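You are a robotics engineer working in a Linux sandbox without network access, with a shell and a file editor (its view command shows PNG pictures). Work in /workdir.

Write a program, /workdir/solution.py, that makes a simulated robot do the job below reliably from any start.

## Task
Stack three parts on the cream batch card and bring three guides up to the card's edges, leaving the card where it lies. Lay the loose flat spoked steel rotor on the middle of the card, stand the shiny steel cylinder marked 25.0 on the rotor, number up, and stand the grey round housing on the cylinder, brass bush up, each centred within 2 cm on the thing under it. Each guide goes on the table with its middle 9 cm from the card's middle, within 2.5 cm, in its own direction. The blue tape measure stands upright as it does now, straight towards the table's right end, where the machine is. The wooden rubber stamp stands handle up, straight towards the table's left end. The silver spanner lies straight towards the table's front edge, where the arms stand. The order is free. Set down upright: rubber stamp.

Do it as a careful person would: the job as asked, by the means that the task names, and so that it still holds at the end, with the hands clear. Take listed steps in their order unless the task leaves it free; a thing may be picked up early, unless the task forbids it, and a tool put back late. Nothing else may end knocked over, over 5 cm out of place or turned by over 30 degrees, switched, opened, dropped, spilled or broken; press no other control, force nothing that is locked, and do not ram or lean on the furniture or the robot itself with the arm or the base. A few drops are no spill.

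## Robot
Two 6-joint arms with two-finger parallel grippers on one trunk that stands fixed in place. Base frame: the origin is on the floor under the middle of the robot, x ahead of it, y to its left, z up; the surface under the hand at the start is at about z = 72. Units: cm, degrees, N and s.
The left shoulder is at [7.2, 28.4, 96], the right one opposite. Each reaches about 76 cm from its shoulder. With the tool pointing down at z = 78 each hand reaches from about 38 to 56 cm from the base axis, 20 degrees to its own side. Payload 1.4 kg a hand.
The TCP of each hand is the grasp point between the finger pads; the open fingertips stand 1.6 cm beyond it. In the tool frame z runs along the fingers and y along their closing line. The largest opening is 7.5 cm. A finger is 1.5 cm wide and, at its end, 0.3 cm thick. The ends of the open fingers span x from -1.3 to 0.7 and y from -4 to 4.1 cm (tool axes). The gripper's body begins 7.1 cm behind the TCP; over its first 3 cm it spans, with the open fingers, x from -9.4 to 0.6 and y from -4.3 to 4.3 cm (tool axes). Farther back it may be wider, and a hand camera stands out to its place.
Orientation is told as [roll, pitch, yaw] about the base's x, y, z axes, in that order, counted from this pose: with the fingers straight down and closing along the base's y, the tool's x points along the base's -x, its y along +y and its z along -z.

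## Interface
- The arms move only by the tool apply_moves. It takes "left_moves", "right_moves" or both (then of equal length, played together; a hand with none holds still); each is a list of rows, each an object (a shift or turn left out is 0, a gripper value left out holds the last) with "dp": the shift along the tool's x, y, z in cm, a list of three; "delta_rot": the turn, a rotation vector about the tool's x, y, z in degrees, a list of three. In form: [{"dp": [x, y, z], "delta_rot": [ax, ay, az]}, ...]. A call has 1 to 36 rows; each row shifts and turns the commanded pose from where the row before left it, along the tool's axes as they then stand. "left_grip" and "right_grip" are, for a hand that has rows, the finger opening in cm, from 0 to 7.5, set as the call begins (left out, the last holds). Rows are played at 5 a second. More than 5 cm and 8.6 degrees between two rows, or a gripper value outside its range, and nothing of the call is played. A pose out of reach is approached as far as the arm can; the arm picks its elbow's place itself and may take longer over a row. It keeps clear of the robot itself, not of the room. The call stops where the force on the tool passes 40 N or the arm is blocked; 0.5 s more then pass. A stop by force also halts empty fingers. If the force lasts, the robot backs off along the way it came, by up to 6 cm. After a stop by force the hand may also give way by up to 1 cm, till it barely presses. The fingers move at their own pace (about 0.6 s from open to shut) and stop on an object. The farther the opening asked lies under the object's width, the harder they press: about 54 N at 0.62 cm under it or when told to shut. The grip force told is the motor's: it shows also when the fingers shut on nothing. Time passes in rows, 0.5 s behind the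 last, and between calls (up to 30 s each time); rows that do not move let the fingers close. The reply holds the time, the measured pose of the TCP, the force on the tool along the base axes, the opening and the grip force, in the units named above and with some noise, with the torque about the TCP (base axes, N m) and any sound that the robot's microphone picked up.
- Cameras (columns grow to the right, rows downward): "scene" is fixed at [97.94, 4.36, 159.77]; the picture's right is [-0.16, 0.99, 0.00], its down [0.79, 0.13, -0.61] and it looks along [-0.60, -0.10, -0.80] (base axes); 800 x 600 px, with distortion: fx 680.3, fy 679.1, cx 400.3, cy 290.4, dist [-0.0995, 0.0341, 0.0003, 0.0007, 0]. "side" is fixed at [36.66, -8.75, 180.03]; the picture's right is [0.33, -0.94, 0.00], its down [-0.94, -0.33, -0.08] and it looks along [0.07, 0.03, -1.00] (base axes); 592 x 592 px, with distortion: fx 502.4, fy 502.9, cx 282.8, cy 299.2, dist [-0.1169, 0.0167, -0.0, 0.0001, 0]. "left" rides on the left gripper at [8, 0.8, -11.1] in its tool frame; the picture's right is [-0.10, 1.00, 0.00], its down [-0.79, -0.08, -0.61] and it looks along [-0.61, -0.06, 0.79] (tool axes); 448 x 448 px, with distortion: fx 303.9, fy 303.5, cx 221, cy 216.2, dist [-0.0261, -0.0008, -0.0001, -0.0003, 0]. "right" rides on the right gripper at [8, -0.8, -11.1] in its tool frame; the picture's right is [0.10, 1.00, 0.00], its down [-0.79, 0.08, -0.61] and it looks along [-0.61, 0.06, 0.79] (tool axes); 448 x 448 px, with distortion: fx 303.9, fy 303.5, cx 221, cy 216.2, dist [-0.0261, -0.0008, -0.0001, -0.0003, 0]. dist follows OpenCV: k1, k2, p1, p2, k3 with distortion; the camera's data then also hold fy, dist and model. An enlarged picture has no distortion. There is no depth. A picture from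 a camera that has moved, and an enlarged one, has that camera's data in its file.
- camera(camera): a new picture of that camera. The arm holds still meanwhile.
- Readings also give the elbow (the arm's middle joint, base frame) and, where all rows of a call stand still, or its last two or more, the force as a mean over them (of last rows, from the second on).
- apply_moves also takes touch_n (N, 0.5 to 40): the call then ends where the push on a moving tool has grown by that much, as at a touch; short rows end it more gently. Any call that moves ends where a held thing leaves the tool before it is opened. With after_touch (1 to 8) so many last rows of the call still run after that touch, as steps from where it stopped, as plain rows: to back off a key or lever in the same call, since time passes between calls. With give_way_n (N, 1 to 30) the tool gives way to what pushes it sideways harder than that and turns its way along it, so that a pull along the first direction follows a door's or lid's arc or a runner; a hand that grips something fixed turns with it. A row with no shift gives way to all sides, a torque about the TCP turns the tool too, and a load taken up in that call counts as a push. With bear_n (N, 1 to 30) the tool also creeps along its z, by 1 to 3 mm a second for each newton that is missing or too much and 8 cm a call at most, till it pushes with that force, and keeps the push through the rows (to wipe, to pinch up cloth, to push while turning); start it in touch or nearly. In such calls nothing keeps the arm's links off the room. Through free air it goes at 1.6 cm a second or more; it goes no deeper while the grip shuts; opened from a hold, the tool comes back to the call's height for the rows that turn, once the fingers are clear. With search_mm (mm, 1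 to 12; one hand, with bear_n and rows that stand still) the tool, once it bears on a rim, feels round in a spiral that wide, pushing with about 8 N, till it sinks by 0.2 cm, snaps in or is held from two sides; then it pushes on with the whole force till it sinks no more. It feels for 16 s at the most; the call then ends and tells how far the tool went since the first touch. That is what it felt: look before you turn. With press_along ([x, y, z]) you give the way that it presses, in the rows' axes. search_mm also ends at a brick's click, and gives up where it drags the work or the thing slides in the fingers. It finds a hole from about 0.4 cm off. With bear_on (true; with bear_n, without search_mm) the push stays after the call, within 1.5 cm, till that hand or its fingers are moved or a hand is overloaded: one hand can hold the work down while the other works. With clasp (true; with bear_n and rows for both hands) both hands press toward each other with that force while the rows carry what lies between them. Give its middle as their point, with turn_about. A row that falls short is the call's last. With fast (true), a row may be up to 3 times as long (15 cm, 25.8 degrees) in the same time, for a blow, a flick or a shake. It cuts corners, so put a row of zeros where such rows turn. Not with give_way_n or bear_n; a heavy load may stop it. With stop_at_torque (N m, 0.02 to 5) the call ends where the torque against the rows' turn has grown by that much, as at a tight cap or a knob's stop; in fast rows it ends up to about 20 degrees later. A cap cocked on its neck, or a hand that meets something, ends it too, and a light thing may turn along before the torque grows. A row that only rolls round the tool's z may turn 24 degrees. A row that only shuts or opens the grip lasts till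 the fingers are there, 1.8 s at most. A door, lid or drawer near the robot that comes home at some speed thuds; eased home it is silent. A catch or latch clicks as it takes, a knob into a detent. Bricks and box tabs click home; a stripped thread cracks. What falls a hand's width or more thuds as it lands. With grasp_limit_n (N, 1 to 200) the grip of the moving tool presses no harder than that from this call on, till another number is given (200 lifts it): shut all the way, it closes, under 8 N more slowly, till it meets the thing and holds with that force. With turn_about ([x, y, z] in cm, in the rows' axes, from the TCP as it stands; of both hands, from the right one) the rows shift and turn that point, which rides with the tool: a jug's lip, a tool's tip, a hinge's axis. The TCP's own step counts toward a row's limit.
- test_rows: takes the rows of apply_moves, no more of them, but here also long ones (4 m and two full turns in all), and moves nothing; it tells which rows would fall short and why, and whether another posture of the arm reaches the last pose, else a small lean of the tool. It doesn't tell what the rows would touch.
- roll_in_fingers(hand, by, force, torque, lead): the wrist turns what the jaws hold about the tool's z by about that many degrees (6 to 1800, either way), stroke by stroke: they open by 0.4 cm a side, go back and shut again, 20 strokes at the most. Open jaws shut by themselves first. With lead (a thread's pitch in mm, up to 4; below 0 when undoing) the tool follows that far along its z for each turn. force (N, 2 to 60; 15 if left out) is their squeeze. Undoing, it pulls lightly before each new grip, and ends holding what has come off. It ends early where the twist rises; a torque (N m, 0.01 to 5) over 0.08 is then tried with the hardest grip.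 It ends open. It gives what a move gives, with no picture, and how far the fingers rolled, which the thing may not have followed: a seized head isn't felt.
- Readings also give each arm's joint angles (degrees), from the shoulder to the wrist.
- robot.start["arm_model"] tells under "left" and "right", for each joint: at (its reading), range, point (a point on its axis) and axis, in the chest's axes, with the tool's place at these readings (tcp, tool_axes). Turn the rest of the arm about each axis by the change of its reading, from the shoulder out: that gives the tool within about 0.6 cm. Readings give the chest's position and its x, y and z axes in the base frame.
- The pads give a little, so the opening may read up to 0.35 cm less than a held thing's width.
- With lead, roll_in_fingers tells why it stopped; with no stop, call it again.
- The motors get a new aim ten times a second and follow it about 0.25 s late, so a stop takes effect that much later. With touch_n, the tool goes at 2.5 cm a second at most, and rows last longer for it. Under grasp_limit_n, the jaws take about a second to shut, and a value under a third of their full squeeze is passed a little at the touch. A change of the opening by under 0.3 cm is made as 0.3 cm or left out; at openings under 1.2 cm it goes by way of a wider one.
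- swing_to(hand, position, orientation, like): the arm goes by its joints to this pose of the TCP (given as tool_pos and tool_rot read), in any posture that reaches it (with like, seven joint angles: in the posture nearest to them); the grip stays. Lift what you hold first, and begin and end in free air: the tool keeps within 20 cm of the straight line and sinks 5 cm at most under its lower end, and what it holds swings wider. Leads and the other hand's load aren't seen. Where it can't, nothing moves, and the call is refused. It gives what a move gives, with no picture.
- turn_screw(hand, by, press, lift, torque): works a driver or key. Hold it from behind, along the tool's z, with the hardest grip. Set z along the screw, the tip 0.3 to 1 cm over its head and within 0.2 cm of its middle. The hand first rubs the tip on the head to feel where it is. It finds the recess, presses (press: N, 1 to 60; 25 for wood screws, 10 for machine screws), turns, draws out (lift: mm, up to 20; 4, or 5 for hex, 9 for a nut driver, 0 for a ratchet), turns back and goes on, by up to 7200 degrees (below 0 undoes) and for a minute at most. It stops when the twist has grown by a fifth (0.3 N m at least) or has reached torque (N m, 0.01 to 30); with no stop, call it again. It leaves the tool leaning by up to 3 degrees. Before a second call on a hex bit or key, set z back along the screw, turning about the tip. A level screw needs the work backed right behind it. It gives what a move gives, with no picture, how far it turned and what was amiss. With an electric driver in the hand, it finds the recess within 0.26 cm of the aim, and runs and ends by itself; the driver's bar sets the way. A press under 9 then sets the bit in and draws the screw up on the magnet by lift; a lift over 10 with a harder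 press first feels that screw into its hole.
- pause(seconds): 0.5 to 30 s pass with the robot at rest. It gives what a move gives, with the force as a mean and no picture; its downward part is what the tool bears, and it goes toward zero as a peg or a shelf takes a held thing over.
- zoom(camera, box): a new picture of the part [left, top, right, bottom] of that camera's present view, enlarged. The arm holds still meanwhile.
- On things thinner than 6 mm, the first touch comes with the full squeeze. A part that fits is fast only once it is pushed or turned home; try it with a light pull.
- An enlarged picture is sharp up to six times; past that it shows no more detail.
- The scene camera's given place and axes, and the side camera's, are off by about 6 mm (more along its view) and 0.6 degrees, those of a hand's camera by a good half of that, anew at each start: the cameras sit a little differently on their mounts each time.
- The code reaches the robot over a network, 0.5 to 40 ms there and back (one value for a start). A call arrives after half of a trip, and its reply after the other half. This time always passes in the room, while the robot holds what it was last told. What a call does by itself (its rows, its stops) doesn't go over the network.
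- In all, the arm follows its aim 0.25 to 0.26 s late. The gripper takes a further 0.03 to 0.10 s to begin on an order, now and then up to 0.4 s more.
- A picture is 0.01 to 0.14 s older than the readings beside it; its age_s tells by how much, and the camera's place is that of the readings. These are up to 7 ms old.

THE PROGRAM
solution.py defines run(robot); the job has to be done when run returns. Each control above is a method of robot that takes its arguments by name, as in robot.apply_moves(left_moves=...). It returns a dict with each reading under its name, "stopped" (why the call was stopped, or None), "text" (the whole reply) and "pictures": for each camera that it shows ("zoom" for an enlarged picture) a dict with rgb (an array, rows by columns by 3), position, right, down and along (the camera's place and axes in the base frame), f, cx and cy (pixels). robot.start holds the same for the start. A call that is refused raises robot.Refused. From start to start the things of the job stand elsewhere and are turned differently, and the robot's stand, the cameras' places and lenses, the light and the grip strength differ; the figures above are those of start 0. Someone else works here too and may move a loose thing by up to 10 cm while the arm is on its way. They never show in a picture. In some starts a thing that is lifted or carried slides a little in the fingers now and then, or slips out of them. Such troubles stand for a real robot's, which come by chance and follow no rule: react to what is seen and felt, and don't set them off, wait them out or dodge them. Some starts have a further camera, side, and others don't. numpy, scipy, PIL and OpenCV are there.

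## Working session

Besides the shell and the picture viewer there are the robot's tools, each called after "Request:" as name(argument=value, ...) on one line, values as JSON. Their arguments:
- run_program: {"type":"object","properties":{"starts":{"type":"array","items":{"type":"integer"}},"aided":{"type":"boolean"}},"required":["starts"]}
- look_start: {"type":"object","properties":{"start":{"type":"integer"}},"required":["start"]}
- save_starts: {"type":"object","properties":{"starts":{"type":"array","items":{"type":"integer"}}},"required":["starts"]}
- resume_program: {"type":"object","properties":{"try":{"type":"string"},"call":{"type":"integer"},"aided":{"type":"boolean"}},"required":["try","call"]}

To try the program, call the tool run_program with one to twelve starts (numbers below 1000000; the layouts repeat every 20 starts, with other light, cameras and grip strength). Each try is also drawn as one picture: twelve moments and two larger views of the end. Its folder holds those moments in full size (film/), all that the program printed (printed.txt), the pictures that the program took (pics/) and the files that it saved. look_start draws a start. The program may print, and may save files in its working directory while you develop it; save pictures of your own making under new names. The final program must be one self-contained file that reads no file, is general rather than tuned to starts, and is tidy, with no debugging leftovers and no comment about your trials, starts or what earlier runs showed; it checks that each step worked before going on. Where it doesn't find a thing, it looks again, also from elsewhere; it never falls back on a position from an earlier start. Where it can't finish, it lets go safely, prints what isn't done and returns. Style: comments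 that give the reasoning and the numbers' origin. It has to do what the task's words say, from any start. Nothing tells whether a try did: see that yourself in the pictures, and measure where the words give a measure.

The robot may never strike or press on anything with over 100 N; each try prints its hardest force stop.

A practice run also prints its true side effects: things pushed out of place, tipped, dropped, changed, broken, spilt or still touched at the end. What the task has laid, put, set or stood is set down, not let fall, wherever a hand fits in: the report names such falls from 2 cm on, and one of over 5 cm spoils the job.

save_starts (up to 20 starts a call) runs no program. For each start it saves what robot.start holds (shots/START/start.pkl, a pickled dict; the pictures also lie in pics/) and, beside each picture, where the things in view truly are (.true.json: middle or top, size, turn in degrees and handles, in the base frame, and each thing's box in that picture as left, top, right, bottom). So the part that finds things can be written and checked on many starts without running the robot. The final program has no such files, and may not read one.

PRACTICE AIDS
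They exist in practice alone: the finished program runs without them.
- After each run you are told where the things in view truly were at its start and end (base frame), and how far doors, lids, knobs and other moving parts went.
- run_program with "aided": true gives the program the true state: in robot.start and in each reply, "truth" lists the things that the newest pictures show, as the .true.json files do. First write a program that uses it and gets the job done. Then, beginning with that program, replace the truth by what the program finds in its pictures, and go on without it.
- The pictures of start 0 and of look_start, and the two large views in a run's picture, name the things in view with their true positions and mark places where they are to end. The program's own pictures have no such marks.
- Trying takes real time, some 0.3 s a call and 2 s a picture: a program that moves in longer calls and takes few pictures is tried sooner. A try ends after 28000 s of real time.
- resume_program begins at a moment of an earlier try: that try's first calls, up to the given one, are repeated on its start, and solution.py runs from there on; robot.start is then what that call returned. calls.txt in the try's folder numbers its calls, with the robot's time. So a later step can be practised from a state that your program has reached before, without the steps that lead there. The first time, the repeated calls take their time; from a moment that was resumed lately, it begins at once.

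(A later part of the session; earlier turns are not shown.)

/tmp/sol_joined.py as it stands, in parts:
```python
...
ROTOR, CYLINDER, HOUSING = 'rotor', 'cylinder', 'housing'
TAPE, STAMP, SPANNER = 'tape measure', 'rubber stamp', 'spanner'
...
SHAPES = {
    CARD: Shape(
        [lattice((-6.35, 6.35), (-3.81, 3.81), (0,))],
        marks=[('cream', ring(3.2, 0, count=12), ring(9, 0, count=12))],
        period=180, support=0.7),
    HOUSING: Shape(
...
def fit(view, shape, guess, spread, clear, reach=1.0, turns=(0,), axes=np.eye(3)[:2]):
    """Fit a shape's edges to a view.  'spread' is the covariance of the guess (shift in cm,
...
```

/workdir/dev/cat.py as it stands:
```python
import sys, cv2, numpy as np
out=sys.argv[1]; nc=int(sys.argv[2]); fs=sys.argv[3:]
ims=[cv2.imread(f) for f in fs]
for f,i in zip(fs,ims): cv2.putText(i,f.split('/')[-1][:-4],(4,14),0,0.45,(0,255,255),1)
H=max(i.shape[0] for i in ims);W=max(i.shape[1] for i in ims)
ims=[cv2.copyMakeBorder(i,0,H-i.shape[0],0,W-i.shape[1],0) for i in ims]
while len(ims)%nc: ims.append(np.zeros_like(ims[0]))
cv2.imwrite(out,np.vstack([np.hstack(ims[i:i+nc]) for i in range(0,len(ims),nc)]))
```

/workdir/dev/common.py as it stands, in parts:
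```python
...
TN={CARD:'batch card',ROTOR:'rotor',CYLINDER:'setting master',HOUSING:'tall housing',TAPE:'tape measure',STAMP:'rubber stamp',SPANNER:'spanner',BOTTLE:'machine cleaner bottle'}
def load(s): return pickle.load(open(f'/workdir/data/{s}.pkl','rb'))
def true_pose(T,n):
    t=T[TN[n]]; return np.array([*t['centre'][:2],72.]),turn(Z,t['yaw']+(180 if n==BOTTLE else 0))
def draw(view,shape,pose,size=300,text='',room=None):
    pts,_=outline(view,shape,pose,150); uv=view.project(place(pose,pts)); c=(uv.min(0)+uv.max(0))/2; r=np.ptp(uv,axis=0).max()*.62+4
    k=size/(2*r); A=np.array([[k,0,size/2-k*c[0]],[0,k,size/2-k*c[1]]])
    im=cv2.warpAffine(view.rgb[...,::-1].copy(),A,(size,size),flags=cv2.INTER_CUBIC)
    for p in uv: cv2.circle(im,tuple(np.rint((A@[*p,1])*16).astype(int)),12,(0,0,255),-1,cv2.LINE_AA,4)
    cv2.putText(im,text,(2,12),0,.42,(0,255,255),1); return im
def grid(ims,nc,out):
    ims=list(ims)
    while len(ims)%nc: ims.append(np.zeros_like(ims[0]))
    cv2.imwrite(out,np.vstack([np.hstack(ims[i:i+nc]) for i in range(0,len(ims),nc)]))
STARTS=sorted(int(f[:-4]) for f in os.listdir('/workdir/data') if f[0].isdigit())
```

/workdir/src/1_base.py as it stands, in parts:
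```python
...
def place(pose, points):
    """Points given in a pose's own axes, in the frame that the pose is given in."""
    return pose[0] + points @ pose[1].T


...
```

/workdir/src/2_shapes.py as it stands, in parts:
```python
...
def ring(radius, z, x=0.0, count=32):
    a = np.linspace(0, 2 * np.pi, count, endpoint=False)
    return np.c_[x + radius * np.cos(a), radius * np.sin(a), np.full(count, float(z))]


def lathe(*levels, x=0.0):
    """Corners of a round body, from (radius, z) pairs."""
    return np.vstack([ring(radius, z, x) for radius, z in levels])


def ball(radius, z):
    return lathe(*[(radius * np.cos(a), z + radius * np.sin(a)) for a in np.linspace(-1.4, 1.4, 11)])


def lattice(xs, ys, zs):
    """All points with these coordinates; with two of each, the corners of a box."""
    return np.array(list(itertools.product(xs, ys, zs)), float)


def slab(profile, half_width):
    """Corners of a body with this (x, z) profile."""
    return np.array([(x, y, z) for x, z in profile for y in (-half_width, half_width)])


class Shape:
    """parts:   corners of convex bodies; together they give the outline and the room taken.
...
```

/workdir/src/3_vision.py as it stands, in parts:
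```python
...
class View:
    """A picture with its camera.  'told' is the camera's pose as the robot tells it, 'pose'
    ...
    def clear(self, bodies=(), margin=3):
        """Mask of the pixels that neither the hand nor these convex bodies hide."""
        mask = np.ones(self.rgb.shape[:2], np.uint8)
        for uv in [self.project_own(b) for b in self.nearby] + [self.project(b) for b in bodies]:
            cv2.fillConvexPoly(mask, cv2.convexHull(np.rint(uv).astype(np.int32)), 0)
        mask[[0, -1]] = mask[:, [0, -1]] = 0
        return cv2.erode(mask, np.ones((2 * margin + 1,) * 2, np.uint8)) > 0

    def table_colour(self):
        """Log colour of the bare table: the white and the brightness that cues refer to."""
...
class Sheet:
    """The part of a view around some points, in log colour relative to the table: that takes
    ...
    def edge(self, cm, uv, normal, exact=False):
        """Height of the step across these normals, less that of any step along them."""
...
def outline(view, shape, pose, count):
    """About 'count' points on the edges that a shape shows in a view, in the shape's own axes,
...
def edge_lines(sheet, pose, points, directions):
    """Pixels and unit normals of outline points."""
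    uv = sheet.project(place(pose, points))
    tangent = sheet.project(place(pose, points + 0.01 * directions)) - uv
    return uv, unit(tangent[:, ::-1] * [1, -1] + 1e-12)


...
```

```bash
cd /workdir; cat src/2_shapes.py; cat src/3_vision.py
```

```text
# ---------------------------------------------------------------- shapes
# Sizes were measured in enlarged pictures.  A thing's origin is the middle of its foot, its
# x axis runs along its length.

def ring(radius, z, x=0.0, count=32):
    a = np.linspace(0, 2 * np.pi, count, endpoint=False)
    return np.c_[x + radius * np.cos(a), radius * np.sin(a), np.full(count, float(z))]


def lathe(*levels, x=0.0):
    """Corners of a round body, from (radius, z) pairs."""
    return np.vstack([ring(radius, z, x) for radius, z in levels])


def ball(radius, z):
    return lathe(*[(radius * np.cos(a), z + radius * np.sin(a)) for a in np.linspace(-1.4, 1.4, 11)])


def lattice(xs, ys, zs):
    """All points with these coordinates; with two of each, the corners of a box."""
    return np.array(list(itertools.product(xs, ys, zs)), float)


def slab(profile, half_width):
    """Corners of a body with this (x, z) profile."""
    return np.array([(x, y, z) for x, z in profile for y in (-half_width, half_width)])


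class Shape:
    """parts:   corners of convex bodies; together they give the outline and the room taken.
    creases: closed lines on top, which show as edges within the outline.
    marks:   (cue, points, points around): the cue shows on the former and not on the latter.
             The first mark is also what the search over the whole table goes by.
    period:  the turn after which the thing looks the same; 0 for a round one.
    support: the share of its edges that a picture must show for it to count as seen."""

    def __init__(self, parts, creases=(), marks=(), period=0, support=0.6):
        self.parts, self.creases, self.marks = parts, creases, marks
        self.period, self.support = period, support
        corners = np.vstack(parts)
        self.height = corners[:, 2].max()
        self.radius = np.hypot(corners[:, 0], corners[:, 1]).max()
        self.middle = np.array([0, 0, (corners[:, 2].min() + self.height) / 2])


ROTOR, CYLINDER, HOUSING = 'rotor', 'cylinder', 'housing'
TAPE, STAMP, SPANNER = 'tape measure', 'rubber stamp', 'spanner'
CARD, BOTTLE = 'card', 'spray bottle'

TAPE_BACK = [(-0.2 + 3.32 * np.cos(a), 3.32 + 3.32 * np.sin(a)) for a in np.radians(range(20, 181, 16))]
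SHAFT = np.linspace(-7.5, 7.5, 11)

SHAPES = {
    CARD: Shape(
        [lattice((-6.35, 6.35), (-3.81, 3.81), (0,))],
        marks=[('cream', ring(3.2, 0, count=12), ring(9, 0, count=12))],
        period=180, support=0.7),
    HOUSING: Shape(
        [lathe((2.38, 0), (2.38, 2.1)), lathe((1.03, 2.1), (1.03, 2.93))],
        [ring(2.38, 2.1), ring(1.03, 2.93)],
        [('warm', ring(0.7, 2.93, count=8), ring(2.1, 1.9, count=8))]),
    STAMP: Shape(
        [lattice((-3.0, 3.0), (-1.3, 1.3), (0.3, 2.1)), lathe((0.85, 2.1), (0.85, 5.2)), ball(1.58, 6.22)],
        marks=[('warm', lattice((0,), (0,), np.linspace(1, 7, 9)), ring(6, 4, count=12))],
        period=180),
    TAPE: Shape(
        [slab(TAPE_BACK + [(-3.52, 0.4), (-3.1, 0), (3.2, 0), (3.4, 1.0)], 1.35)],
        marks=[('dark', np.vstack([ring(1, z, count=4) for z in (1.8, 3.3, 4.8)]), ring(7, 3, count=12))],
        period=360),
    ROTOR: Shape(
        [lathe((2.68, 0), (2.68, 0.7)), lathe((1.05, 0.7), (1.05, 1.2))],
        [ring(2.68, 0.7), ring(2.15, 0.7), ring(1.05, 1.2)],
        [('dark', ring(0.7, 1.1, count=8), ring(3.8, 0.4, count=12))]),
    CYLINDER: Shape(
        [lathe((2.4, 0), (2.4, 2.5))],
        [ring(2.4, 2.5)],
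        [('busy', np.vstack([ring(r, 2.5, count=6) for r in (0.3, 0.8)]), ring(4.6, 1.2, count=12))]),
    SPANNER: Shape(
        [lathe((1.48, 0), (1.48, 0.55), x=7.3), lattice((-6.8, 6.2), (-0.68, 0.68), (0.2, 0.6)),
         lathe((1.05, 0), (1.05, 0.9), x=-7.62)],
        [ring(0.7, 0.9, x=-7.62)],
        [('busy', lattice(SHAFT, (0,), (0.5,)), lattice(SHAFT[2:-2], (-3, 3), (0.3,)))],
        period=360),
}


# ---------------------------------------------------------------- pictures

def ramp(value, low, high):
    return np.clip((value - low) / (high - low), 0, 1)


def blur(image, sigma):
    return cv2.GaussianBlur(image, (0, 0), sigma)


def pick(image, uv):
    """The pixels nearest to these places; outside the picture, those of its border."""
    u = np.clip(np.rint(uv[..., 0]), 0, image.shape[1] - 1).astype(np.intp)
    v = np.clip(np.rint(uv[..., 1]), 0, image.shape[0] - 1).astype(np.intp)
    return image[v, u]


class View:
    """A picture with its camera.  'told' is the camera's pose as the robot tells it, 'pose'
    the best estimate of the true one; 'tool' is the tool's reading for a hand's camera."""

    def __init__(self, camera, picture, tool=None):
        self.camera, self.tool, self.rgb = camera, tool, picture['rgb']
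        u, _, vt = np.linalg.svd(np.array([picture[k] for k in ('right', 'down', 'along')], float).T)
        self.told = self.pose = np.array(picture['position'], float), u @ vt
        self.focal = np.array([picture['f'], picture.get('fy', picture['f'])], float)
        self.centre = np.array([picture['cx'], picture['cy']], float)
        self.dist = np.array(picture.get('dist', np.zeros(5)), float)
        self.size = np.array(self.rgb.shape[1::-1])
        self.nearby = []     # convex bodies that ride with the camera, in the camera's axes
        self.table = None

    def project(self, points):
        return self.project_own((points - self.pose[0]) @ self.pose[1])

    def project_own(self, points):
        """Pixels of points given in the camera's axes."""
        # The clipping keeps points far outside the view from folding back into it.
        xy = np.clip(points[..., :2] / np.maximum(points[..., 2:], 0.1), -1.3, 1.3)
        if self.dist.any():      # the tangential terms come to under a quarter pixel
            r2 = (xy ** 2).sum(-1, keepdims=True)
            xy = xy * (1 + r2 * (self.dist[0] + r2 * self.dist[1]))
        return xy * self.focal + self.centre

    def scale(self, point):
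        """Pixels per cm at this point."""
        return self.focal[0] / max((point - self.pose[0]) @ self.pose[1][:, 2], 3.0)

    def covers(self, uv, border=3):
        return ((uv > border) & (uv < self.size - 1 - border)).all(-1)

    def clear(self, bodies=(), margin=3):
        """Mask of the pixels that neither the hand nor these convex bodies hide."""
        mask = np.ones(self.rgb.shape[:2], np.uint8)
        for uv in [self.project_own(b) for b in self.nearby] + [self.project(b) for b in bodies]:
            cv2.fillConvexPoly(mask, cv2.convexHull(np.rint(uv).astype(np.int32)), 0)
        mask[[0, -1]] = mask[:, [0, -1]] = 0
        return cv2.erode(mask, np.ones((2 * margin + 1,) * 2, np.uint8)) > 0

    def table_colour(self):
        """Log colour of the bare table: the white and the brightness that cues refer to."""
        if self.table is None:
            uv = lattice(np.linspace(0, self.size[0], 60), np.linspace(0, self.size[1], 60), (0,))[:, :2]
            rays = np.c_[(uv - self.centre) / self.focal, np.ones(len(uv))] @ self.pose[1].T
            hit = self.pose[0] + rays * (TABLE - self.pose[0][2]) / np.minimum(rays[:, 2:], -1e-3)
            x0, x1, y0, y1 = WORK_AREA
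            on = (hit[:, 0] > x0) & (hit[:, 0] < x1) & (hit[:, 1] > y0) & (hit[:, 1] < y1)
            on &= pick(self.clear(), uv)
            colours = np.log(pick(self.rgb, uv[on] if on.sum() > 50 else uv) + Sheet.BLACK)
            # The floor beside the table is darker, so the darkest third is left out.
            light = colours.mean(1)
            self.table = np.median(colours[light >= np.percentile(light, 35)], axis=0)
        return self.table


class Sheet:
    """The part of a view around some points, in log colour relative to the table: that takes
    out the exposure and the colour cast.  Filter widths are given in cm at the thing."""

    BLACK = 20.0    # added before the log, so that the grain in black areas makes no edges

    def __init__(self, view, points, clear):
        uv = view.project(points)
        self.view, self.scale = view, view.scale(points.mean(0))
        self.corner = np.clip(uv.min(0) - 8, 0, view.size - 16).astype(int)
        end = np.clip(uv.max(0) + 8, self.corner + 16, view.size).astype(int)
        window = np.s_[self.corner[1]:end[1], self.corner[0]:end[0]]
        self.log = (np.log(view.rgb[window] + self.BLACK) - view.table_colour()).astype(np.float32)
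        self.clear = clear[window].copy()
        self.clear[[0, -1]] = self.clear[:, [0, -1]] = False
        self.cache = {}

    def project(self, points):
        return self.view.project(points) - self.corner

    def pixels(self, cm):
        return max(0.8, cm * self.scale)

    def tensor(self, cm):
        """Products of the colour gradients (xx, xy, yy), scaled so that a step of height h
        in log colour gives h squared."""
        if cm not in self.cache:
            sigma = self.pixels(cm)
            smooth = blur(self.log, sigma) * (sigma * np.sqrt(2 * np.pi) / 8)
            gx, gy = (cv2.Sobel(smooth, cv2.CV_32F, *order) for order in ((1, 0), (0, 1)))
            self.cache[cm] = np.dstack([(gx * gx).mean(2), (gx * gy).mean(2), (gy * gy).mean(2)])
        return self.cache[cm]

    def edge(self, cm, uv, normal, exact=False):
        """Height of the step across these normals, less that of any step along them."""
        tensor = self.tensor(cm)
        if exact:
            xx, xy, yy = (map_coordinates(tensor[..., i], [uv[..., 1], uv[..., 0]], order=1, mode='nearest')
                          for i in range(3))
        else:
            xx, xy, yy = np.moveaxis(pick(tensor, uv), -1, 0)
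        nx, ny = normal[..., 0], normal[..., 1]
        across = xx * nx * nx + 2 * xy * nx * ny + yy * ny * ny
        return np.maximum(np.sqrt(np.abs(across)) - 1.2 * np.sqrt(np.abs(xx + yy - across)), 0)

    def cue(self, name):
        """A map from 0 to 1 of how well each pixel shows a colour or texture."""
        if name not in self.cache:
            smooth = blur(self.log, self.pixels(0.1))
            light, warmth = smooth.mean(2), smooth[..., 0] - smooth[..., 2]
            if name == 'cream':
                found = ramp(warmth, 0.03, 0.08) * ramp(-warmth, -0.6, -0.45) * ramp(light, -0.45, -0.25)
            elif name == 'warm':
                found = ramp(warmth, 0.2, 0.4)
            elif name == 'dark':
                found = ramp(-smooth[..., :2].mean(2), 0.3, 0.7)
            else:
                tensor = self.tensor(0.06)
                found = ramp(blur(np.sqrt(tensor[..., 0] + tensor[..., 2]), self.pixels(0.3)), 0.04, 0.16)
            self.cache[name] = found
        return self.cache[name]

    def mean_cue(self, name, points, hidden=0.0):
        """Mean of a cue over the last axis of points; 'hidden' if none of them can be seen."""
        uv = self.project(points)
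        seen = pick(self.clear, uv)
        return ((pick(self.cue(name), uv) * seen).sum(-1) + 0.1 * hidden) / (seen.sum(-1) + 0.1)


def outline(view, shape, pose, count):
    """About 'count' points on the edges that a shape shows in a view, in the shape's own axes,
    with the edges' directions."""
    def project(points):
        return view.project(place(pose, points))

    hulls = [part[cv2.convexHull(project(part).astype(np.float32), returnPoints=False)[:, 0]]
             for part in shape.parts]
    loops = hulls + list(shape.creases)
    start = np.vstack(loops)
    step = np.vstack([np.roll(loop, -1, 0) - loop for loop in loops])
    owner = np.repeat(np.arange(len(loops)), [len(loop) for loop in loops])
    length = np.linalg.norm(project(start + step) - project(start), axis=1) + 1e-9
    ends = np.cumsum(length)
    along = (np.arange(count) + 0.5) * ends[-1] / count
    i = np.searchsorted(ends, along)
    points = start[i] + step[i] * (1 - (ends[i] - along) / length[i])[:, None]
    # A part's rim is no outline where it lies within another part's.
    uv, keep = project(points), np.ones(count, bool)
    for k, hull in enumerate(hulls):
        corners = project(hull)
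        side = np.roll(corners, -1, 0) - corners
        offset = uv[:, None] - corners
        within = (side[:, 0] * offset[..., 1] - side[:, 1] * offset[..., 0] > -1e-6).all(1)
        keep &= ~(within & (owner[i] != k) & (owner[i] < len(hulls)))
    return points[keep], unit(step[i][keep])


def edge_lines(sheet, pose, points, directions):
    """Pixels and unit normals of outline points."""
    uv = sheet.project(place(pose, points))
    tangent = sheet.project(place(pose, points + 0.01 * directions)) - uv
    return uv, unit(tangent[:, ::-1] * [1, -1] + 1e-12)


def marks_shown(sheet, shape, pose):
    """How well the weakest of a shape's marks shows, from 0 to 1."""
    return min([sheet.mean_cue(cue, place(pose, on), 1.0) * (1 - 0.7 * sheet.mean_cue(cue, place(pose, off)))
                for cue, on, off in shape.marks], default=1.0)


def slide(sheet, shape, pose, reach, turns, axes):
    """The best of all poses within 'reach' along two axes and turned by 'turns' about z."""
    steps = np.arange(-reach, reach + 0.01, 0.25)      # a step is about the filter's width
    shifts = lattice(steps, steps, (0,))[:, :2] @ axes
    best = -1, pose
    for angle in turns:
        trial = pose[0], turn(Z, angle) @ pose[1]
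        points, directions = outline(sheet.view, shape, trial, 70)
        normal = edge_lines(sheet, trial, points, directions)[1]
        uv = sheet.project(place(trial, points) + shifts[:, None])
        height, seen = sheet.edge(0.18, uv, normal), pick(sheet.clear, uv)
        # Edges count alike from a contrast of about 10% on.  The 6 keeps a pose from winning
        # with the few points that are left of it at the border of what can be seen.
        score = (height / (height + 0.06) * seen).sum(1) / (seen.sum(1) + 6)
        for cue, on, _ in shape.marks[:1]:
            score *= 1 + sheet.mean_cue(cue, place(trial, on) + shifts[:, None], 0.5)
        i = score.argmax()
        if score[i] > best[0]:
            best = score[i], (trial[0] + shifts[i], trial[1])
    return best[1]


Fit = namedtuple('Fit', 'pose spread support visible marks good')


def fit(view, shape, guess, spread, clear, reach=1.0, turns=(0,), axes=np.eye(3)[:2]):
    """Fit a shape's edges to a view.  'spread' is the covariance of the guess (shift in cm,
    turn in degrees); the result holds the pose and what is left of that covariance."""
    room = shape.radius + reach + 1.5
    low = 2 * shape.middle[2] - shape.height
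    sheet = Sheet(view, place(guess, lattice((-room, room), (-room, room), (low - 1, shape.height + 1))), clear)
    pose = slide(sheet, shape, guess, reach, turns, axes) if reach else guess
    prior = np.linalg.inv(spread)
    for window in (0.45, 0.3, 0.2, 0.15, 0.15):        # cm searched to each side of an edge
        points, directions = outline(view, shape, pose, 140)
        uv, normal = edge_lines(sheet, pose, points, directions)
        seen = pick(sheet.clear, uv)
        offsets = np.linspace(-1, 1, 25) * max(window * sheet.scale, 2.0)
        probes = uv[:, None] + offsets[:, None] * normal[:, None]
        height = sheet.edge(0.05, probes, normal[:, None], exact=True) * pick(sheet.clear, probes)
        # Of the peaks across each edge take a strong one that is near.
        peak = (height >= np.roll(height, 1, 1)) & (height >= np.roll(height, -1, 1))
        peak[:, [0, -1]] = False
        merit = peak * height / (height + 0.1) * (1 - 0.5 * (offsets / offsets[-1]) ** 2)
        i = merit.argmax(1)
        height = np.where(seen & peak.any(1), height[np.arange(len(i)), i], 0)
        miss = offsets[i] / sheet.scale
        slope = np.stack([((sheet.project(place(shifted(pose, 0.01 * d), points)) - uv) * normal).sum(1)
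                          for d in np.eye(6)], 1) / (0.01 * sheet.scale)
        # The shapes are true to about 0.4 mm, and neighbouring points share that error:
        # all of them together count as 15 independent ones.
        trust = height / (height + 0.05) * 15 / len(points) / 0.04 ** 2
        step, off = np.zeros(6), difference(pose, guess)
        for _ in range(4):
            weight = trust / (1 + ((miss - slope @ step) / (0.4 * window)) ** 2)
            information = slope.T @ (slope * weight[:, None]) + prior
            step = np.linalg.solve(information, slope.T @ (weight * miss) - prior @ off)
        pose = shifted(pose, step)
    close = np.abs(miss - slope @ step) < max(0.1, 1.2 / sheet.scale)
    support = (close * ramp(height, 0.015, 0.04)).sum() / max(seen.sum(), 1)
    marks = marks_shown(sheet, shape, pose)
    good = support > shape.support and seen.mean() > 0.3 and marks > 0.4
    return Fit(pose, np.linalg.inv(information), support, seen.mean(), marks, good)


def likely_places(view, shape, clear, z, count):
    """The places on the whole table, best first, where a shape's first mark shows."""
    x0, x1, y0, y1 = WORK_AREA
    sheet = Sheet(view, lattice((x0 - 5, x1 + 5), (y0 - 5, y1 + 5), (TABLE, TABLE + shape.height)), clear)
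    xs, ys = np.arange(x0, x1, 0.5), np.arange(y0, y1, 0.5)
    cells = np.stack([*np.meshgrid(xs, ys, indexing='ij'), np.full((len(xs), len(ys)), z)], -1)[:, :, None]
    cue, on, off = shape.marks[0]
    long = np.ptp(on[:, 0]) > 2 * np.ptp(on[:, 1]) + 1      # only a long mark has a direction
    yaws = np.arange(0, 180, 7.5) if long else [0]
    scores = np.stack([sheet.mean_cue(cue, cells + on @ turn(Z, yaw).T)
                       - sheet.mean_cue(cue, cells + off @ turn(Z, yaw).T) for yaw in yaws])
    # Smoothing puts the peak in the middle of a plateau.
    score = blur(scores.max(0).astype(np.float32), 0.7)
    peaks = np.argwhere((score == maximum_filter(score, 9)) & (score > 0.15))
    peaks = sorted(peaks, key=lambda ij: -score[tuple(ij)])[:count]
    return [(cells[i, j, 0], yaws[scores[:, i, j].argmax()] if long else None) for i, j in peaks]


def search(view, shape, clear, z=TABLE, count=6):
    """The best fit of a shape that stands anywhere on the table, or None."""
    loose = np.diag([3, 3, 0.3, 1, 1, 500 if shape.period else 0.01]) ** 2
    step = np.degrees(0.6 / shape.radius)               # the far end moves 0.6 cm a step
    fits = []
    for p, yaw in likely_places(view, shape, clear, z, count):
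        if yaw is None:
            yaw, turns = 0, np.arange(0, max(shape.period, 1), step)
        else:
            turns = np.add.outer((0, 180), np.arange(-2, 3) * step).ravel()
        fits.append(fit(view, shape, (p, turn(Z, yaw)), loose, clear, 1.0 + 0.2 * shape.radius, turns))
    return max((f for f in fits if f.good), key=lambda f: f.support + 0.3 * f.marks, default=None)


def stitch(tiles):
    """Join enlarged pictures of one camera into one; they differ only in f, cx and cy."""
    f = min(tile['f'] for tile in tiles)
    spans = [(-np.array([t['cx'], t['cy']]) * f / t['f'], np.array(t['rgb'].shape[1::-1]) * f / t['f'])
             for t in tiles]
    low = np.min([corner for corner, _ in spans], 0)
    size = (np.max([corner + extent for corner, extent in spans], 0) - low).astype(int)
    rgb = np.zeros((size[1], size[0], 3), np.uint8)
    for tile, (corner, _) in zip(tiles, spans):
        affine = np.c_[np.eye(2) * f / tile['f'], corner - low]
        cv2.warpAffine(tile['rgb'], affine, tuple(map(int, size)), rgb, borderMode=cv2.BORDER_TRANSPARENT)
    return dict(tiles[0], rgb=rgb, f=f, cx=-low[0], cy=-low[1])
```

```bash
cd /workdir; cat dev/common.py; cat dev/t_shape.py; cat dev/lib0.py
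```

```text
import pickle, os, sys, time
_src=''.join(open('/workdir/src/'+f).read() for f in sorted(os.listdir('/workdir/src')) if f[0].isdigit())
open('/tmp/sol_joined.py','w').write(_src)
exec(compile(_src,'/tmp/sol_joined.py','exec'))
TN={CARD:'batch card',ROTOR:'rotor',CYLINDER:'setting master',HOUSING:'tall housing',TAPE:'tape measure',STAMP:'rubber stamp',SPANNER:'spanner',BOTTLE:'machine cleaner bottle'}
def load(s): return pickle.load(open(f'/workdir/data/{s}.pkl','rb'))
def true_pose(T,n):
    t=T[TN[n]]; return np.array([*t['centre'][:2],72.]),turn(Z,t['yaw']+(180 if n==BOTTLE else 0))
def draw(view,shape,pose,size=300,text='',room=None):
    pts,_=outline(view,shape,pose,150); uv=view.project(place(pose,pts)); c=(uv.min(0)+uv.max(0))/2; r=np.ptp(uv,axis=0).max()*.62+4
    k=size/(2*r); A=np.array([[k,0,size/2-k*c[0]],[0,k,size/2-k*c[1]]])
    im=cv2.warpAffine(view.rgb[...,::-1].copy(),A,(size,size),flags=cv2.INTER_CUBIC)
    for p in uv: cv2.circle(im,tuple(np.rint((A@[*p,1])*16).astype(int)),12,(0,0,255),-1,cv2.LINE_AA,4)
    cv2.putText(im,text,(2,12),0,.42,(0,255,255),1); return im
def grid(ims,nc,out):
    ims=list(ims)
    while len(ims)%nc: ims.append(np.zeros_like(ims[0]))
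    cv2.imwrite(out,np.vstack([np.hstack(ims[i:i+nc]) for i in range(0,len(ims),nc)]))
STARTS=sorted(int(f[:-4]) for f in os.listdir('/workdir/data') if f[0].isdigit())
from common import *
ims=[]
for n in SHAPES:
    for s in (21,24,29,32,36,38):
        D=load(s); v=View('scene',D['zooms'][TN[n]]); v.table=View('scene',D['scene']).table_colour()
        f=fit(v,SHAPES[n],true_pose(D['T'],n),np.diag([2,2,.1,.5,.5,3])**2,v.clear(),2.5)
        ims.append(draw(v,SHAPES[n],f.pose,260,'%d sup %.2f mk %.2f'%(s,f.support,f.marks)))
grid(ims,6,'/workdir/dev/a.png')
import time, pickle, numpy as np, cv2
from scipy.spatial.transform import Rotation as Rot
R0=np.diag([-1.,1.,-1.])
def unit(v): v=np.asarray(v,float); return v/np.linalg.norm(v)
def rot(axis,deg): return Rot.from_rotvec(unit(axis)*np.radians(deg)).as_matrix()
def read_pose(r,h): return np.array(r[h+'_tool_pos'],float), Rot.from_euler('xyz',r[h+'_tool_rot'],degrees=True).as_matrix()@R0
def tool_R(head,tilt,roll=0):
    return rot([0,0,1],head)@rot([0,1,0],-tilt)@R0@rot([0,0,1],roll)
class Cam:
    def __init__(s,p):
        s.pos=np.array(p['position'],float); R=np.array([p['right'],p['down'],p['along']],float)
        u,_,vt=np.linalg.svd(R); s.R=u@vt
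        s.f=p['f']; s.fy=p.get('fy',p['f']); s.cx=p['cx']; s.cy=p['cy']; s.dist=np.array(p.get('dist',np.zeros(5)),float)
        s.rgb=p.get('rgb')
    def project(s,P):
        q=(np.asarray(P,float)-s.pos)@s.R.T
        x=q[...,0]/q[...,2]; y=q[...,1]/q[...,2]; k1,k2,p1,p2,k3=s.dist
        r2=x*x+y*y; g=1+r2*(k1+r2*(k2+r2*k3))
        xd=x*g+2*p1*x*y+p2*(r2+2*x*x); yd=y*g+p1*(r2+2*y*y)+2*p2*x*y
        return np.stack([s.f*xd+s.cx,s.fy*yd+s.cy],-1)
    def ray(s,uv):
        uv=np.asarray(uv,float); K=np.array([[s.f,0,s.cx],[0,s.fy,s.cy],[0,0,1]])
        n=cv2.undistortPoints(uv.reshape(-1,1,2),K,s.dist).reshape(uv.shape)
        return np.concatenate([n,np.ones(n.shape[:-1]+(1,))],-1)@s.R
    def onplane(s,uv,z):
        d=s.ray(uv); return s.pos+d*((z-s.pos[2])/d[...,2])[...,None]
class Arm:
    def __init__(s,robot,h):
        s.robot=robot; s.h=h; s.r=robot.start; s.p,s.R=read_pose(s.r,h); s.cp,s.cR=s.p.copy(),R0.copy(); s.log=[]
    def rows(s,way,step=4.0,ang=7.0):
        rows=[]; p,R=s.cp,s.cR
        for tp,tR in way:
            tp=np.array(tp,float); rv=Rot.from_matrix(R.T@tR).as_rotvec()
            n=int(max(1,np.ceil(np.linalg.norm(tp-p)/step),np.ceil(np.degrees(np.linalg.norm(rv))/ang)))
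            d=(tp-p)/n; dR=Rot.from_rotvec(rv/n).as_matrix()
            for i in range(n):
                rows.append({'dp':(R.T@d).tolist(),'delta_rot':np.degrees(rv/n).tolist()}); R=R@dR
            p,R=tp,tR
        return rows,p,R
    def go(s,way,grip=None,step=4.0,**kw):
        rows,p,R=s.rows(way,step)
        for i in range(0,len(rows),36):
            a={s.h+'_moves':rows[i:i+36]}
            if grip is not None: a[s.h+'_grip']=grip
            s.r=s.robot.apply_moves(**a,**kw)
            if s.r['stopped']: break
        s.p,s.R=read_pose(s.r,s.h); s.cp,s.cR=p,R
        extra=[l for l in s.r['text'].split('\n') if not l.startswith(('left_','right_','time','chest')) and 'joints allow' not in l]
        if s.r['stopped'] or extra: print('STOP',s.r['stopped'],extra)
        s.log.append(dict(cp=p,cR=R,p=s.p,R=s.R,q=s.r[s.h+'_joint angles'],F=s.r[s.h+'_force']))

        return s.r
def zoom_at(robot,cam,P,rad):
    c=Cam(robot.start['pictures'][cam]); uv=c.project(P); r=rad*c.f/np.linalg.norm(c.pos-P)
    H,W=c.rgb.shape[:2]
    return robot.zoom(camera=cam,box=[int(max(0,uv[0]-r)),int(max(0,uv[1]-r)),int(min(W,uv[0]+r)),int(min(H,uv[1]+r))])['pictures']['zoom']
L1,L2,L3=26.4,25.22,7.37
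WOFF=np.array([-4.40,0,-16.66])
BASE={'left':np.array([6,30,96.]),'right':np.array([6,-30,96.])}
def ik(h,p,R):
    """own angles: heading, q2, q4, q5, side, roll"""
    W=p+R@WOFF-BASE[h]; a1=np.arctan2(W[1],W[0]); e=np.array([np.cos(a1),np.sin(a1),0]); n=np.array([-e[1],e[0],0])
    z=R[:,2]; side=np.arcsin(np.clip(z@n,-1,1)); a4=np.arctan2(z@e,z[2])%(2*np.pi)
    r=W@e-2-L3*np.sin(a4); hh=W[2]-L3*np.cos(a4); d=np.hypot(r,hh)
    c=(d*d-L1*L1-L2*L2)/(2*L1*L2)
    if abs(c)>1: return None
    b=np.arccos(c); a2=np.arctan2(r,hh)-np.arctan2(L2*np.sin(b),L1+L2*np.cos(b))
    u=np.sin(a4)*e+np.cos(a4)*np.array([0,0,1.]); x0=np.cross(n,u); y0=np.cross(z,x0)
    roll=np.arctan2(R[:,0]@y0,R[:,0]@x0)
    return np.degrees([a1,a2,b,a4-a2-b,side,roll])+np.array([0,0,13.74,-13.74,0,0])
def fk(h,q):
    a1,a2,b,c,side,roll=np.array(q)-np.array([0,0,13.74,-13.74,0,0])
    Rz=rot([0,0,1],a1); s=lambda a:Rz@np.array([np.sin(np.radians(a)),0,np.cos(np.radians(a))])
    W=BASE[h]+2*s(90)+L1*s(a2)+L2*s(a2+b)+L3*s(a2+b+c)
    R=Rz@rot([0,1,0],a2+b+c)@rot([1,0,0],-side)@rot([0,0,1],roll)
    return W-R@WOFF,R
def ok(q): return q is not None and -60<q[1]<110 and 32<q[2]<165 and abs(q[3])<82 and abs(q[4])<70 and abs(q[5])<112
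```

```bash
cd /workdir; sed -i 's/smooth = blur(self.log, sigma) \* (sigma \* np.sqrt(2 \* np.pi) \/ 8)/smooth = blur(self.log, sigma) * float(sigma * np.sqrt(2 * np.pi) \/ 8)/' src/3_vision.py; cd dev; time python3 t_shape.py
```

```text
real	0m6.224s
user	0m5.907s
sys	0m0.457s
```

View /workdir/dev/a.png

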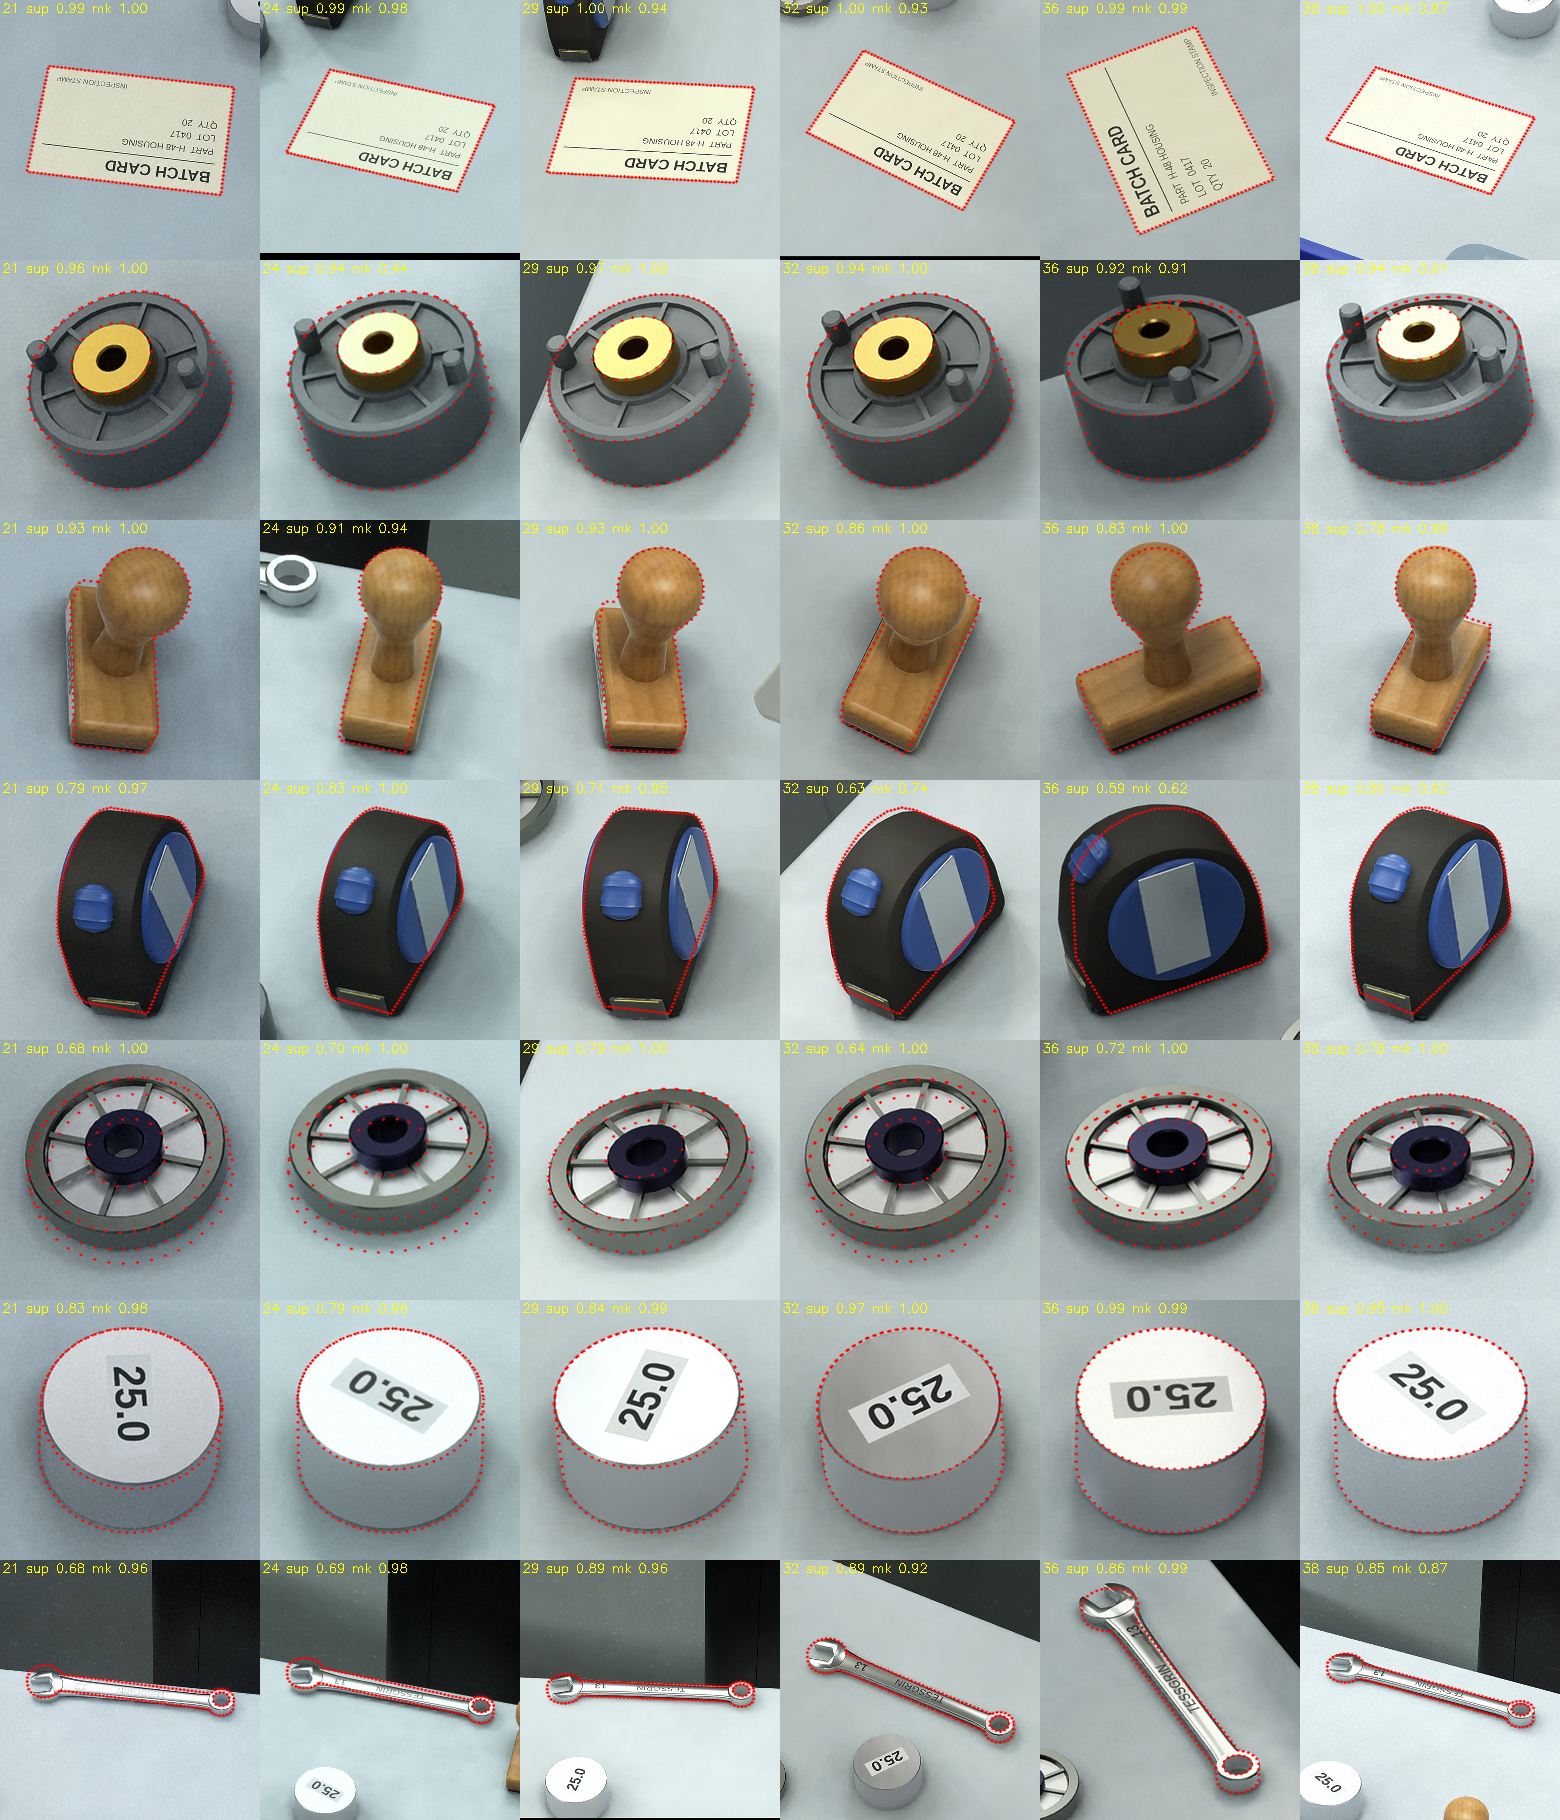

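```bash
cd /workdir/dev; cat > t.py <<'E'
from common import *
for n in TN:
    print(n, sorted(set((tuple(load(s)['T'][TN[n]]['size']),load(s)['T'][TN[n]]['centre'][2]) for s in STARTS)))
E
python3 t.py; cat geo.py | head -40; python3 -c "
import pickle;d=pickle.load(open('scenecal.pkl','rb'));print(type(d),list(d.items())[:2])"
```

```text
card [((12.7, 7.6, 0.0), 72.0)]
rotor [((5.4, 5.4, 1.2), 72.6)]
cylinder [((4.8, 4.8, 2.5), 73.2)]
housing [((4.8, 4.8, 3.0), 73.5)]
tape measure [((7.2, 3.2, 6.7), 75.3)]
rubber stamp [((6.2, 3.2, 7.8), 75.9)]
spanner [((17.4, 3.0, 0.9), 72.4)]
import sys; sys.path.insert(0,'dev')
from cal import *
def load(s): return pickle.load(open(f'data/{s}.pkl','rb'))
def brass(c,P):
    im=c.rgb.astype(float); uv=c.project(P); k=c.f/np.linalg.norm(c.pos-P)
    yy,xx=np.mgrid[:im.shape[0],:im.shape[1]]
    m=(np.hypot(xx-uv[0],yy-uv[1])<3.5*k)&(im[...,0]-im[...,2]>25)
    g=im[...,1]; m&=g>0.8*np.percentile(g[m],70)
    h=cv2.convexHull(np.c_[xx[m],yy[m]].astype(np.int32)); M=cv2.moments(h); return np.array([M['m10'],M['m01']])/M['m00']
def calib(D):
    T=D['T']; cc=Cam(D['zooms']['batch card']); ch=Cam(D['zooms']['tall housing'])
    ctr=np.array(T['batch card']['centre']); 
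    r=fitcard(cc,ctr)
    B=np.array(T['tall housing']['centre']); B[2]=74.93; b=brass(ch,B)
    f=lambda x:np.r_[((moved(cc,x).project(r[2])-r[3])*r[4]).sum(1)/3,(moved(ch,x).project(B)-b),x[:3]/.6,x[3:]/.6]
    return least_squares(f,np.zeros(6),loss='soft_l1').x
def plane(c,o,u,v,ur,vr,S):
    U,V=np.meshgrid(np.arange(*ur,1/S),np.arange(vr[1],vr[0],-1/S)); uv=c.project(o+U[...,None]*np.array(u)+V[...,None]*np.array(v)).astype(np.float32)
    im=cv2.remap(c.rgb[...,::-1].copy(),uv[...,0],uv[...,1],2); im=(255*(im/255.)**0.7).astype(np.uint8); g=im.copy()
    for a in range(int(np.ceil(ur[0])),int(ur[1])+1):
        p=int((a-ur[0])*S); cv2.line(g,(p,0),(p,9999),(0,0,255) if a==0 else (0,255,255),1); cv2.putText(im,str(a),(p+2,12),0,.4,(0,0,255))
    for a in range(int(np.ceil(vr[0])),int(vr[1])+1):
        p=int((vr[1]-a)*S); cv2.line(g,(0,p),(9999,p),(0,0,255) if a==0 else (0,255,255),1); cv2.putText(im,str(a),(2,p-2),0,.4,(0,0,255))
    return cv2.addWeighted(im,.7,g,.3,0)
if __name__=='__main__':
    X={}
    for s in [int(f[:-4]) for f in sorted(__import__('os').listdir('data'))]:
        D=load(s)
        try: X[s]=calib(D); print(s,X[s].round(2),'side' in D)
        except Exception as e: print(s,'fail',e)
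    pickle.dump(X,open('dev/scenecal.pkl','wb'))
<class 'dict'> [(20, array([-0.69859749,  0.81925304, -0.15773752,  0.494141  ,  0.42048929,
       -0.16859525])), (21, array([-0.17820679,  0.522564  ,  0.34900474, -0.41592245,  0.38202681,
       -0.71918763]))]Traceback (most recent call last):
  File "/workdir/dev/t.py", line 3, in <module>
    print(n, sorted(set((tuple(load(s)['T'][TN[n]]['size']),load(s)['T'][TN[n]]['centre'][2]) for s in STARTS)))
                    ~~~^^^^^^^^^^^^^^^^^^^^^^^^^^^^^^^^^^^^^^^^^^^^^^^^^^^^^^^^^^^^^^^^^^^^^^^^^^^^^^^^^^^^^^^
  File "/workdir/dev/t.py", line 3, in <genexpr>
    print(n, sorted(set((tuple(load(s)['T'][TN[n]]['size']),load(s)['T'][TN[n]]['centre'][2]) for s in STARTS)))
                               ~~~~~~~~~~~~^^^^^^^
KeyError: 'machine cleaner bottle'
```

```bash
cd /workdir/dev; cat > t_opt.py <<'E'
from common import *
from scipy.optimize import minimize
import sys
def tape(x):
    # convex profile by support distances at 16 directions, two layers (mid wide, outer bevel)
    r,cx,cz,xf,zf,xb,w,bev,ftx,ftz=x
    def prof(i):
        arc=[(cx+(r-i)*np.cos(a),cz+(r-i)*np.sin(a)) for a in np.radians(range(10,181,17))]
        return arc+[(xb+i,0.5),(xb+0.4+i,i),(xf-i,i),(ftx-i,ftz)]
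    return Shape([np.vstack([slab(prof(0),w-bev),slab(prof(bev),w)])],marks=SHAPES[TAPE].marks,period=360)
def rotor(x):
    R,h,ri,rh,hh,rb=x
    return Shape([lathe((R,0),(R,h))],[ring(R,h),ring(ri,h),ring(rh,hh),ring(rb,hh)],SHAPES[ROTOR].marks)
def cyl(x):
    R,h,c=x
    return Shape([lathe((R,0),(R,h))],[ring(R-c,h)],SHAPES[CYLINDER].marks)
def stamp(x):
    L,W,z0,z1,rn,rb,zb,bev,rk,zk=x
    return Shape([np.vstack([lattice((-L,L),(-W,W),(z0,z1-bev)),lattice((bev-L,L-bev),(bev-W,W-bev),(z1,))]),lathe((rn,z1),(rn,5.2)),np.vstack([ball(rb,zb),ring(rk,zk)])],marks=SHAPES[STAMP].marks,period=180)
def span(x):
    r1,x1,h1,w,z0,z1,r2,x2,h2,ri=x
    return Shape([lathe((r1,0),(r1,h1),x=x1), lattice((-6.8, 6.2), (-w,w), (z0,z1)),lathe((r2,0),(r2,h2),x=x2)],[ring(ri,h2,x=x2)],SHAPES[SPANNER].marks,period=360)
M={'tape':(TAPE,tape,[3.45,0,3.25,3.4,0,-3.5,1.5,.3,3.6,1.2]),'rotor':(ROTOR,rotor,[2.68,.7,2.2,1.0,1.2,.45]),'cyl':(CYLINDER,cyl,[2.4,2.5,0.0]),
'stamp':(STAMP,stamp,[3.1,1.35,0.0,2.0,.85,1.58,6.22,.2,.8,4.3]),'span':(SPANNER,span,[1.48,7.3,.55,.68,.2,.6,1.05,-7.62,.9,.7])}
n,mk,x=M[sys.argv[1]]; x=np.array(x,float)
cal=pickle.load(open('scenecal.pkl','rb'))
V=[]
for s in STARTS:
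    D=load(s); v=View('scene',D['zooms'][TN[n]]); v.table=View('scene',D['scene']).table_colour()
    V.append([s,v,true_pose(D['T'],n),None,None])
sp=np.diag([2,2,.5,.5,.5,.5])**2
for it in range(5):
    sh=mk(x); A=[];b=[];sup=[]
    for e in V:
        s,v,tp,p,sheet=e
        f=fit(v,sh,tp if p is None else p,sp,v.clear(),2.5 if it<2 else 0); e[3]=f.pose if it else None; sup.append(f.support)
        if it==0: e[3]=None
        e[4]=(Sheet(v,place(f.pose,lattice((-11,11),(-11,11),(-1,9))),v.clear()),f.pose)
    print(it,x.round(2),np.mean(sup).round(3),np.min(sup).round(2))
    def cost(x):
        sh=mk(x); c=0
        for s,v,tp,p,(sheet,pose) in V:
            pts,d=outline(v,sh,pose,140); uv,nr=edge_lines(sheet,pose,pts,d); h=sheet.edge(.1 if it<2 else .05,uv,nr,True); c-=np.mean(h/(h+.15))
        return c
    for k in range(len(x)):
        st=np.eye(len(x))[k]; ds=np.array([-.15,-.08,-.04,-.015,0,.015,.04,.08,.15]); x=x+st*ds[np.argmin([cost(x+st*d)+.02*abs(d) for d in ds])]
sh=mk(x)
grid([draw(v,sh,fit(v,sh,p,sp,v.clear(),0).pose,380,str(s)) for s,v,tp,p,_ in V[::2][:8]],4,'/workdir/dev/%s.png'%sys.argv[1])
E
(python3 t_opt.py tape; python3 t_opt.py cyl;python3 t_opt.py span) > o1.txt & (python3 t_opt.py rotor; python3 t_opt.py stamp) > o2.txt; wait; cat o1.txt o2.txt; python3 cat.py a.png 1 tape.png rotor.png
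```

```text
0 [ 3.45  0.    3.25  3.4   0.   -3.5   1.5   0.3   3.6   1.2 ] 0.765 0.6
1 [ 3.49  0.    3.25  3.55  0.   -3.65  1.54  0.28  3.6   1.2 ] 0.876 0.69
2 [ 3.53  0.02  3.25  3.55  0.   -3.65  1.58  0.27  3.64  1.2 ] 0.947 0.85
3 [ 3.53  0.02  3.25  3.53  0.   -3.61  1.58  0.27  3.62  1.2 ] 0.947 0.86
4 [ 3.53  0.02  3.26  3.53  0.   -3.61  1.58  0.27  3.61  1.2 ] 0.95 0.88
0 [2.4 2.5 0. ] 0.942 0.81
1 [ 2.36  2.52 -0.02] 0.956 0.8
2 [ 2.34  2.52 -0.02] 0.954 0.79
3 [ 2.34  2.52 -0.02] 0.955 0.79
4 [ 2.34  2.52 -0.02] 0.954 0.8
0 [ 1.48  7.3   0.55  0.68  0.2   0.6   1.05 -7.62  0.9   0.7 ] 0.827 0.49
1 [ 1.56  7.22  0.57  0.83  0.16  0.58  1.09 -7.6   0.92  0.7 ] 0.733 0.61
2 [ 1.58  7.2   0.57  0.79  0.2   0.6   1.17 -7.6   1.    0.66] 0.794 0.68
3 [ 1.56  7.19  0.57  0.75  0.24  0.62  1.13 -7.64  0.96  0.74] 0.894 0.75
4 [ 1.55  7.19  0.58  0.74  0.24  0.62  1.12 -7.66  0.97  0.74] 0.903 0.79
0 [2.68 0.7  2.2  1.   1.2  0.45] 0.685 0.58
1 [2.68 0.85 2.28 1.04 1.21 0.49] 0.803 0.59
2 [2.72 0.84 2.28 1.04 1.2  0.49] 0.811 0.6
3 [2.72 0.85 2.2  1.03 1.18 0.53] 0.843 0.63
4 [2.72 0.86 2.22 1.07 1.17 0.53] 0.852 0.62
0 [3.1  1.35 0.   2.   0.85 1.58 6.22 0.2  0.8  4.3 ] 0.832 0.65
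1 [3.02 1.36 0.02 1.85 0.77 1.58 6.2  0.16 0.95 4.22] 0.919 0.74
2 [3.02 1.38 0.03 1.84 0.77 1.57 6.19 0.2  0.95 4.23] 0.929 0.77
3 [3.02 1.38 0.04 1.85 0.73 1.57 6.18 0.22 0.99 4.19] 0.935 0.76
4 [3.02 1.38 0.06 1.86 0.72 1.57 6.16 0.23 0.95 4.15] 0.934 0.76
```

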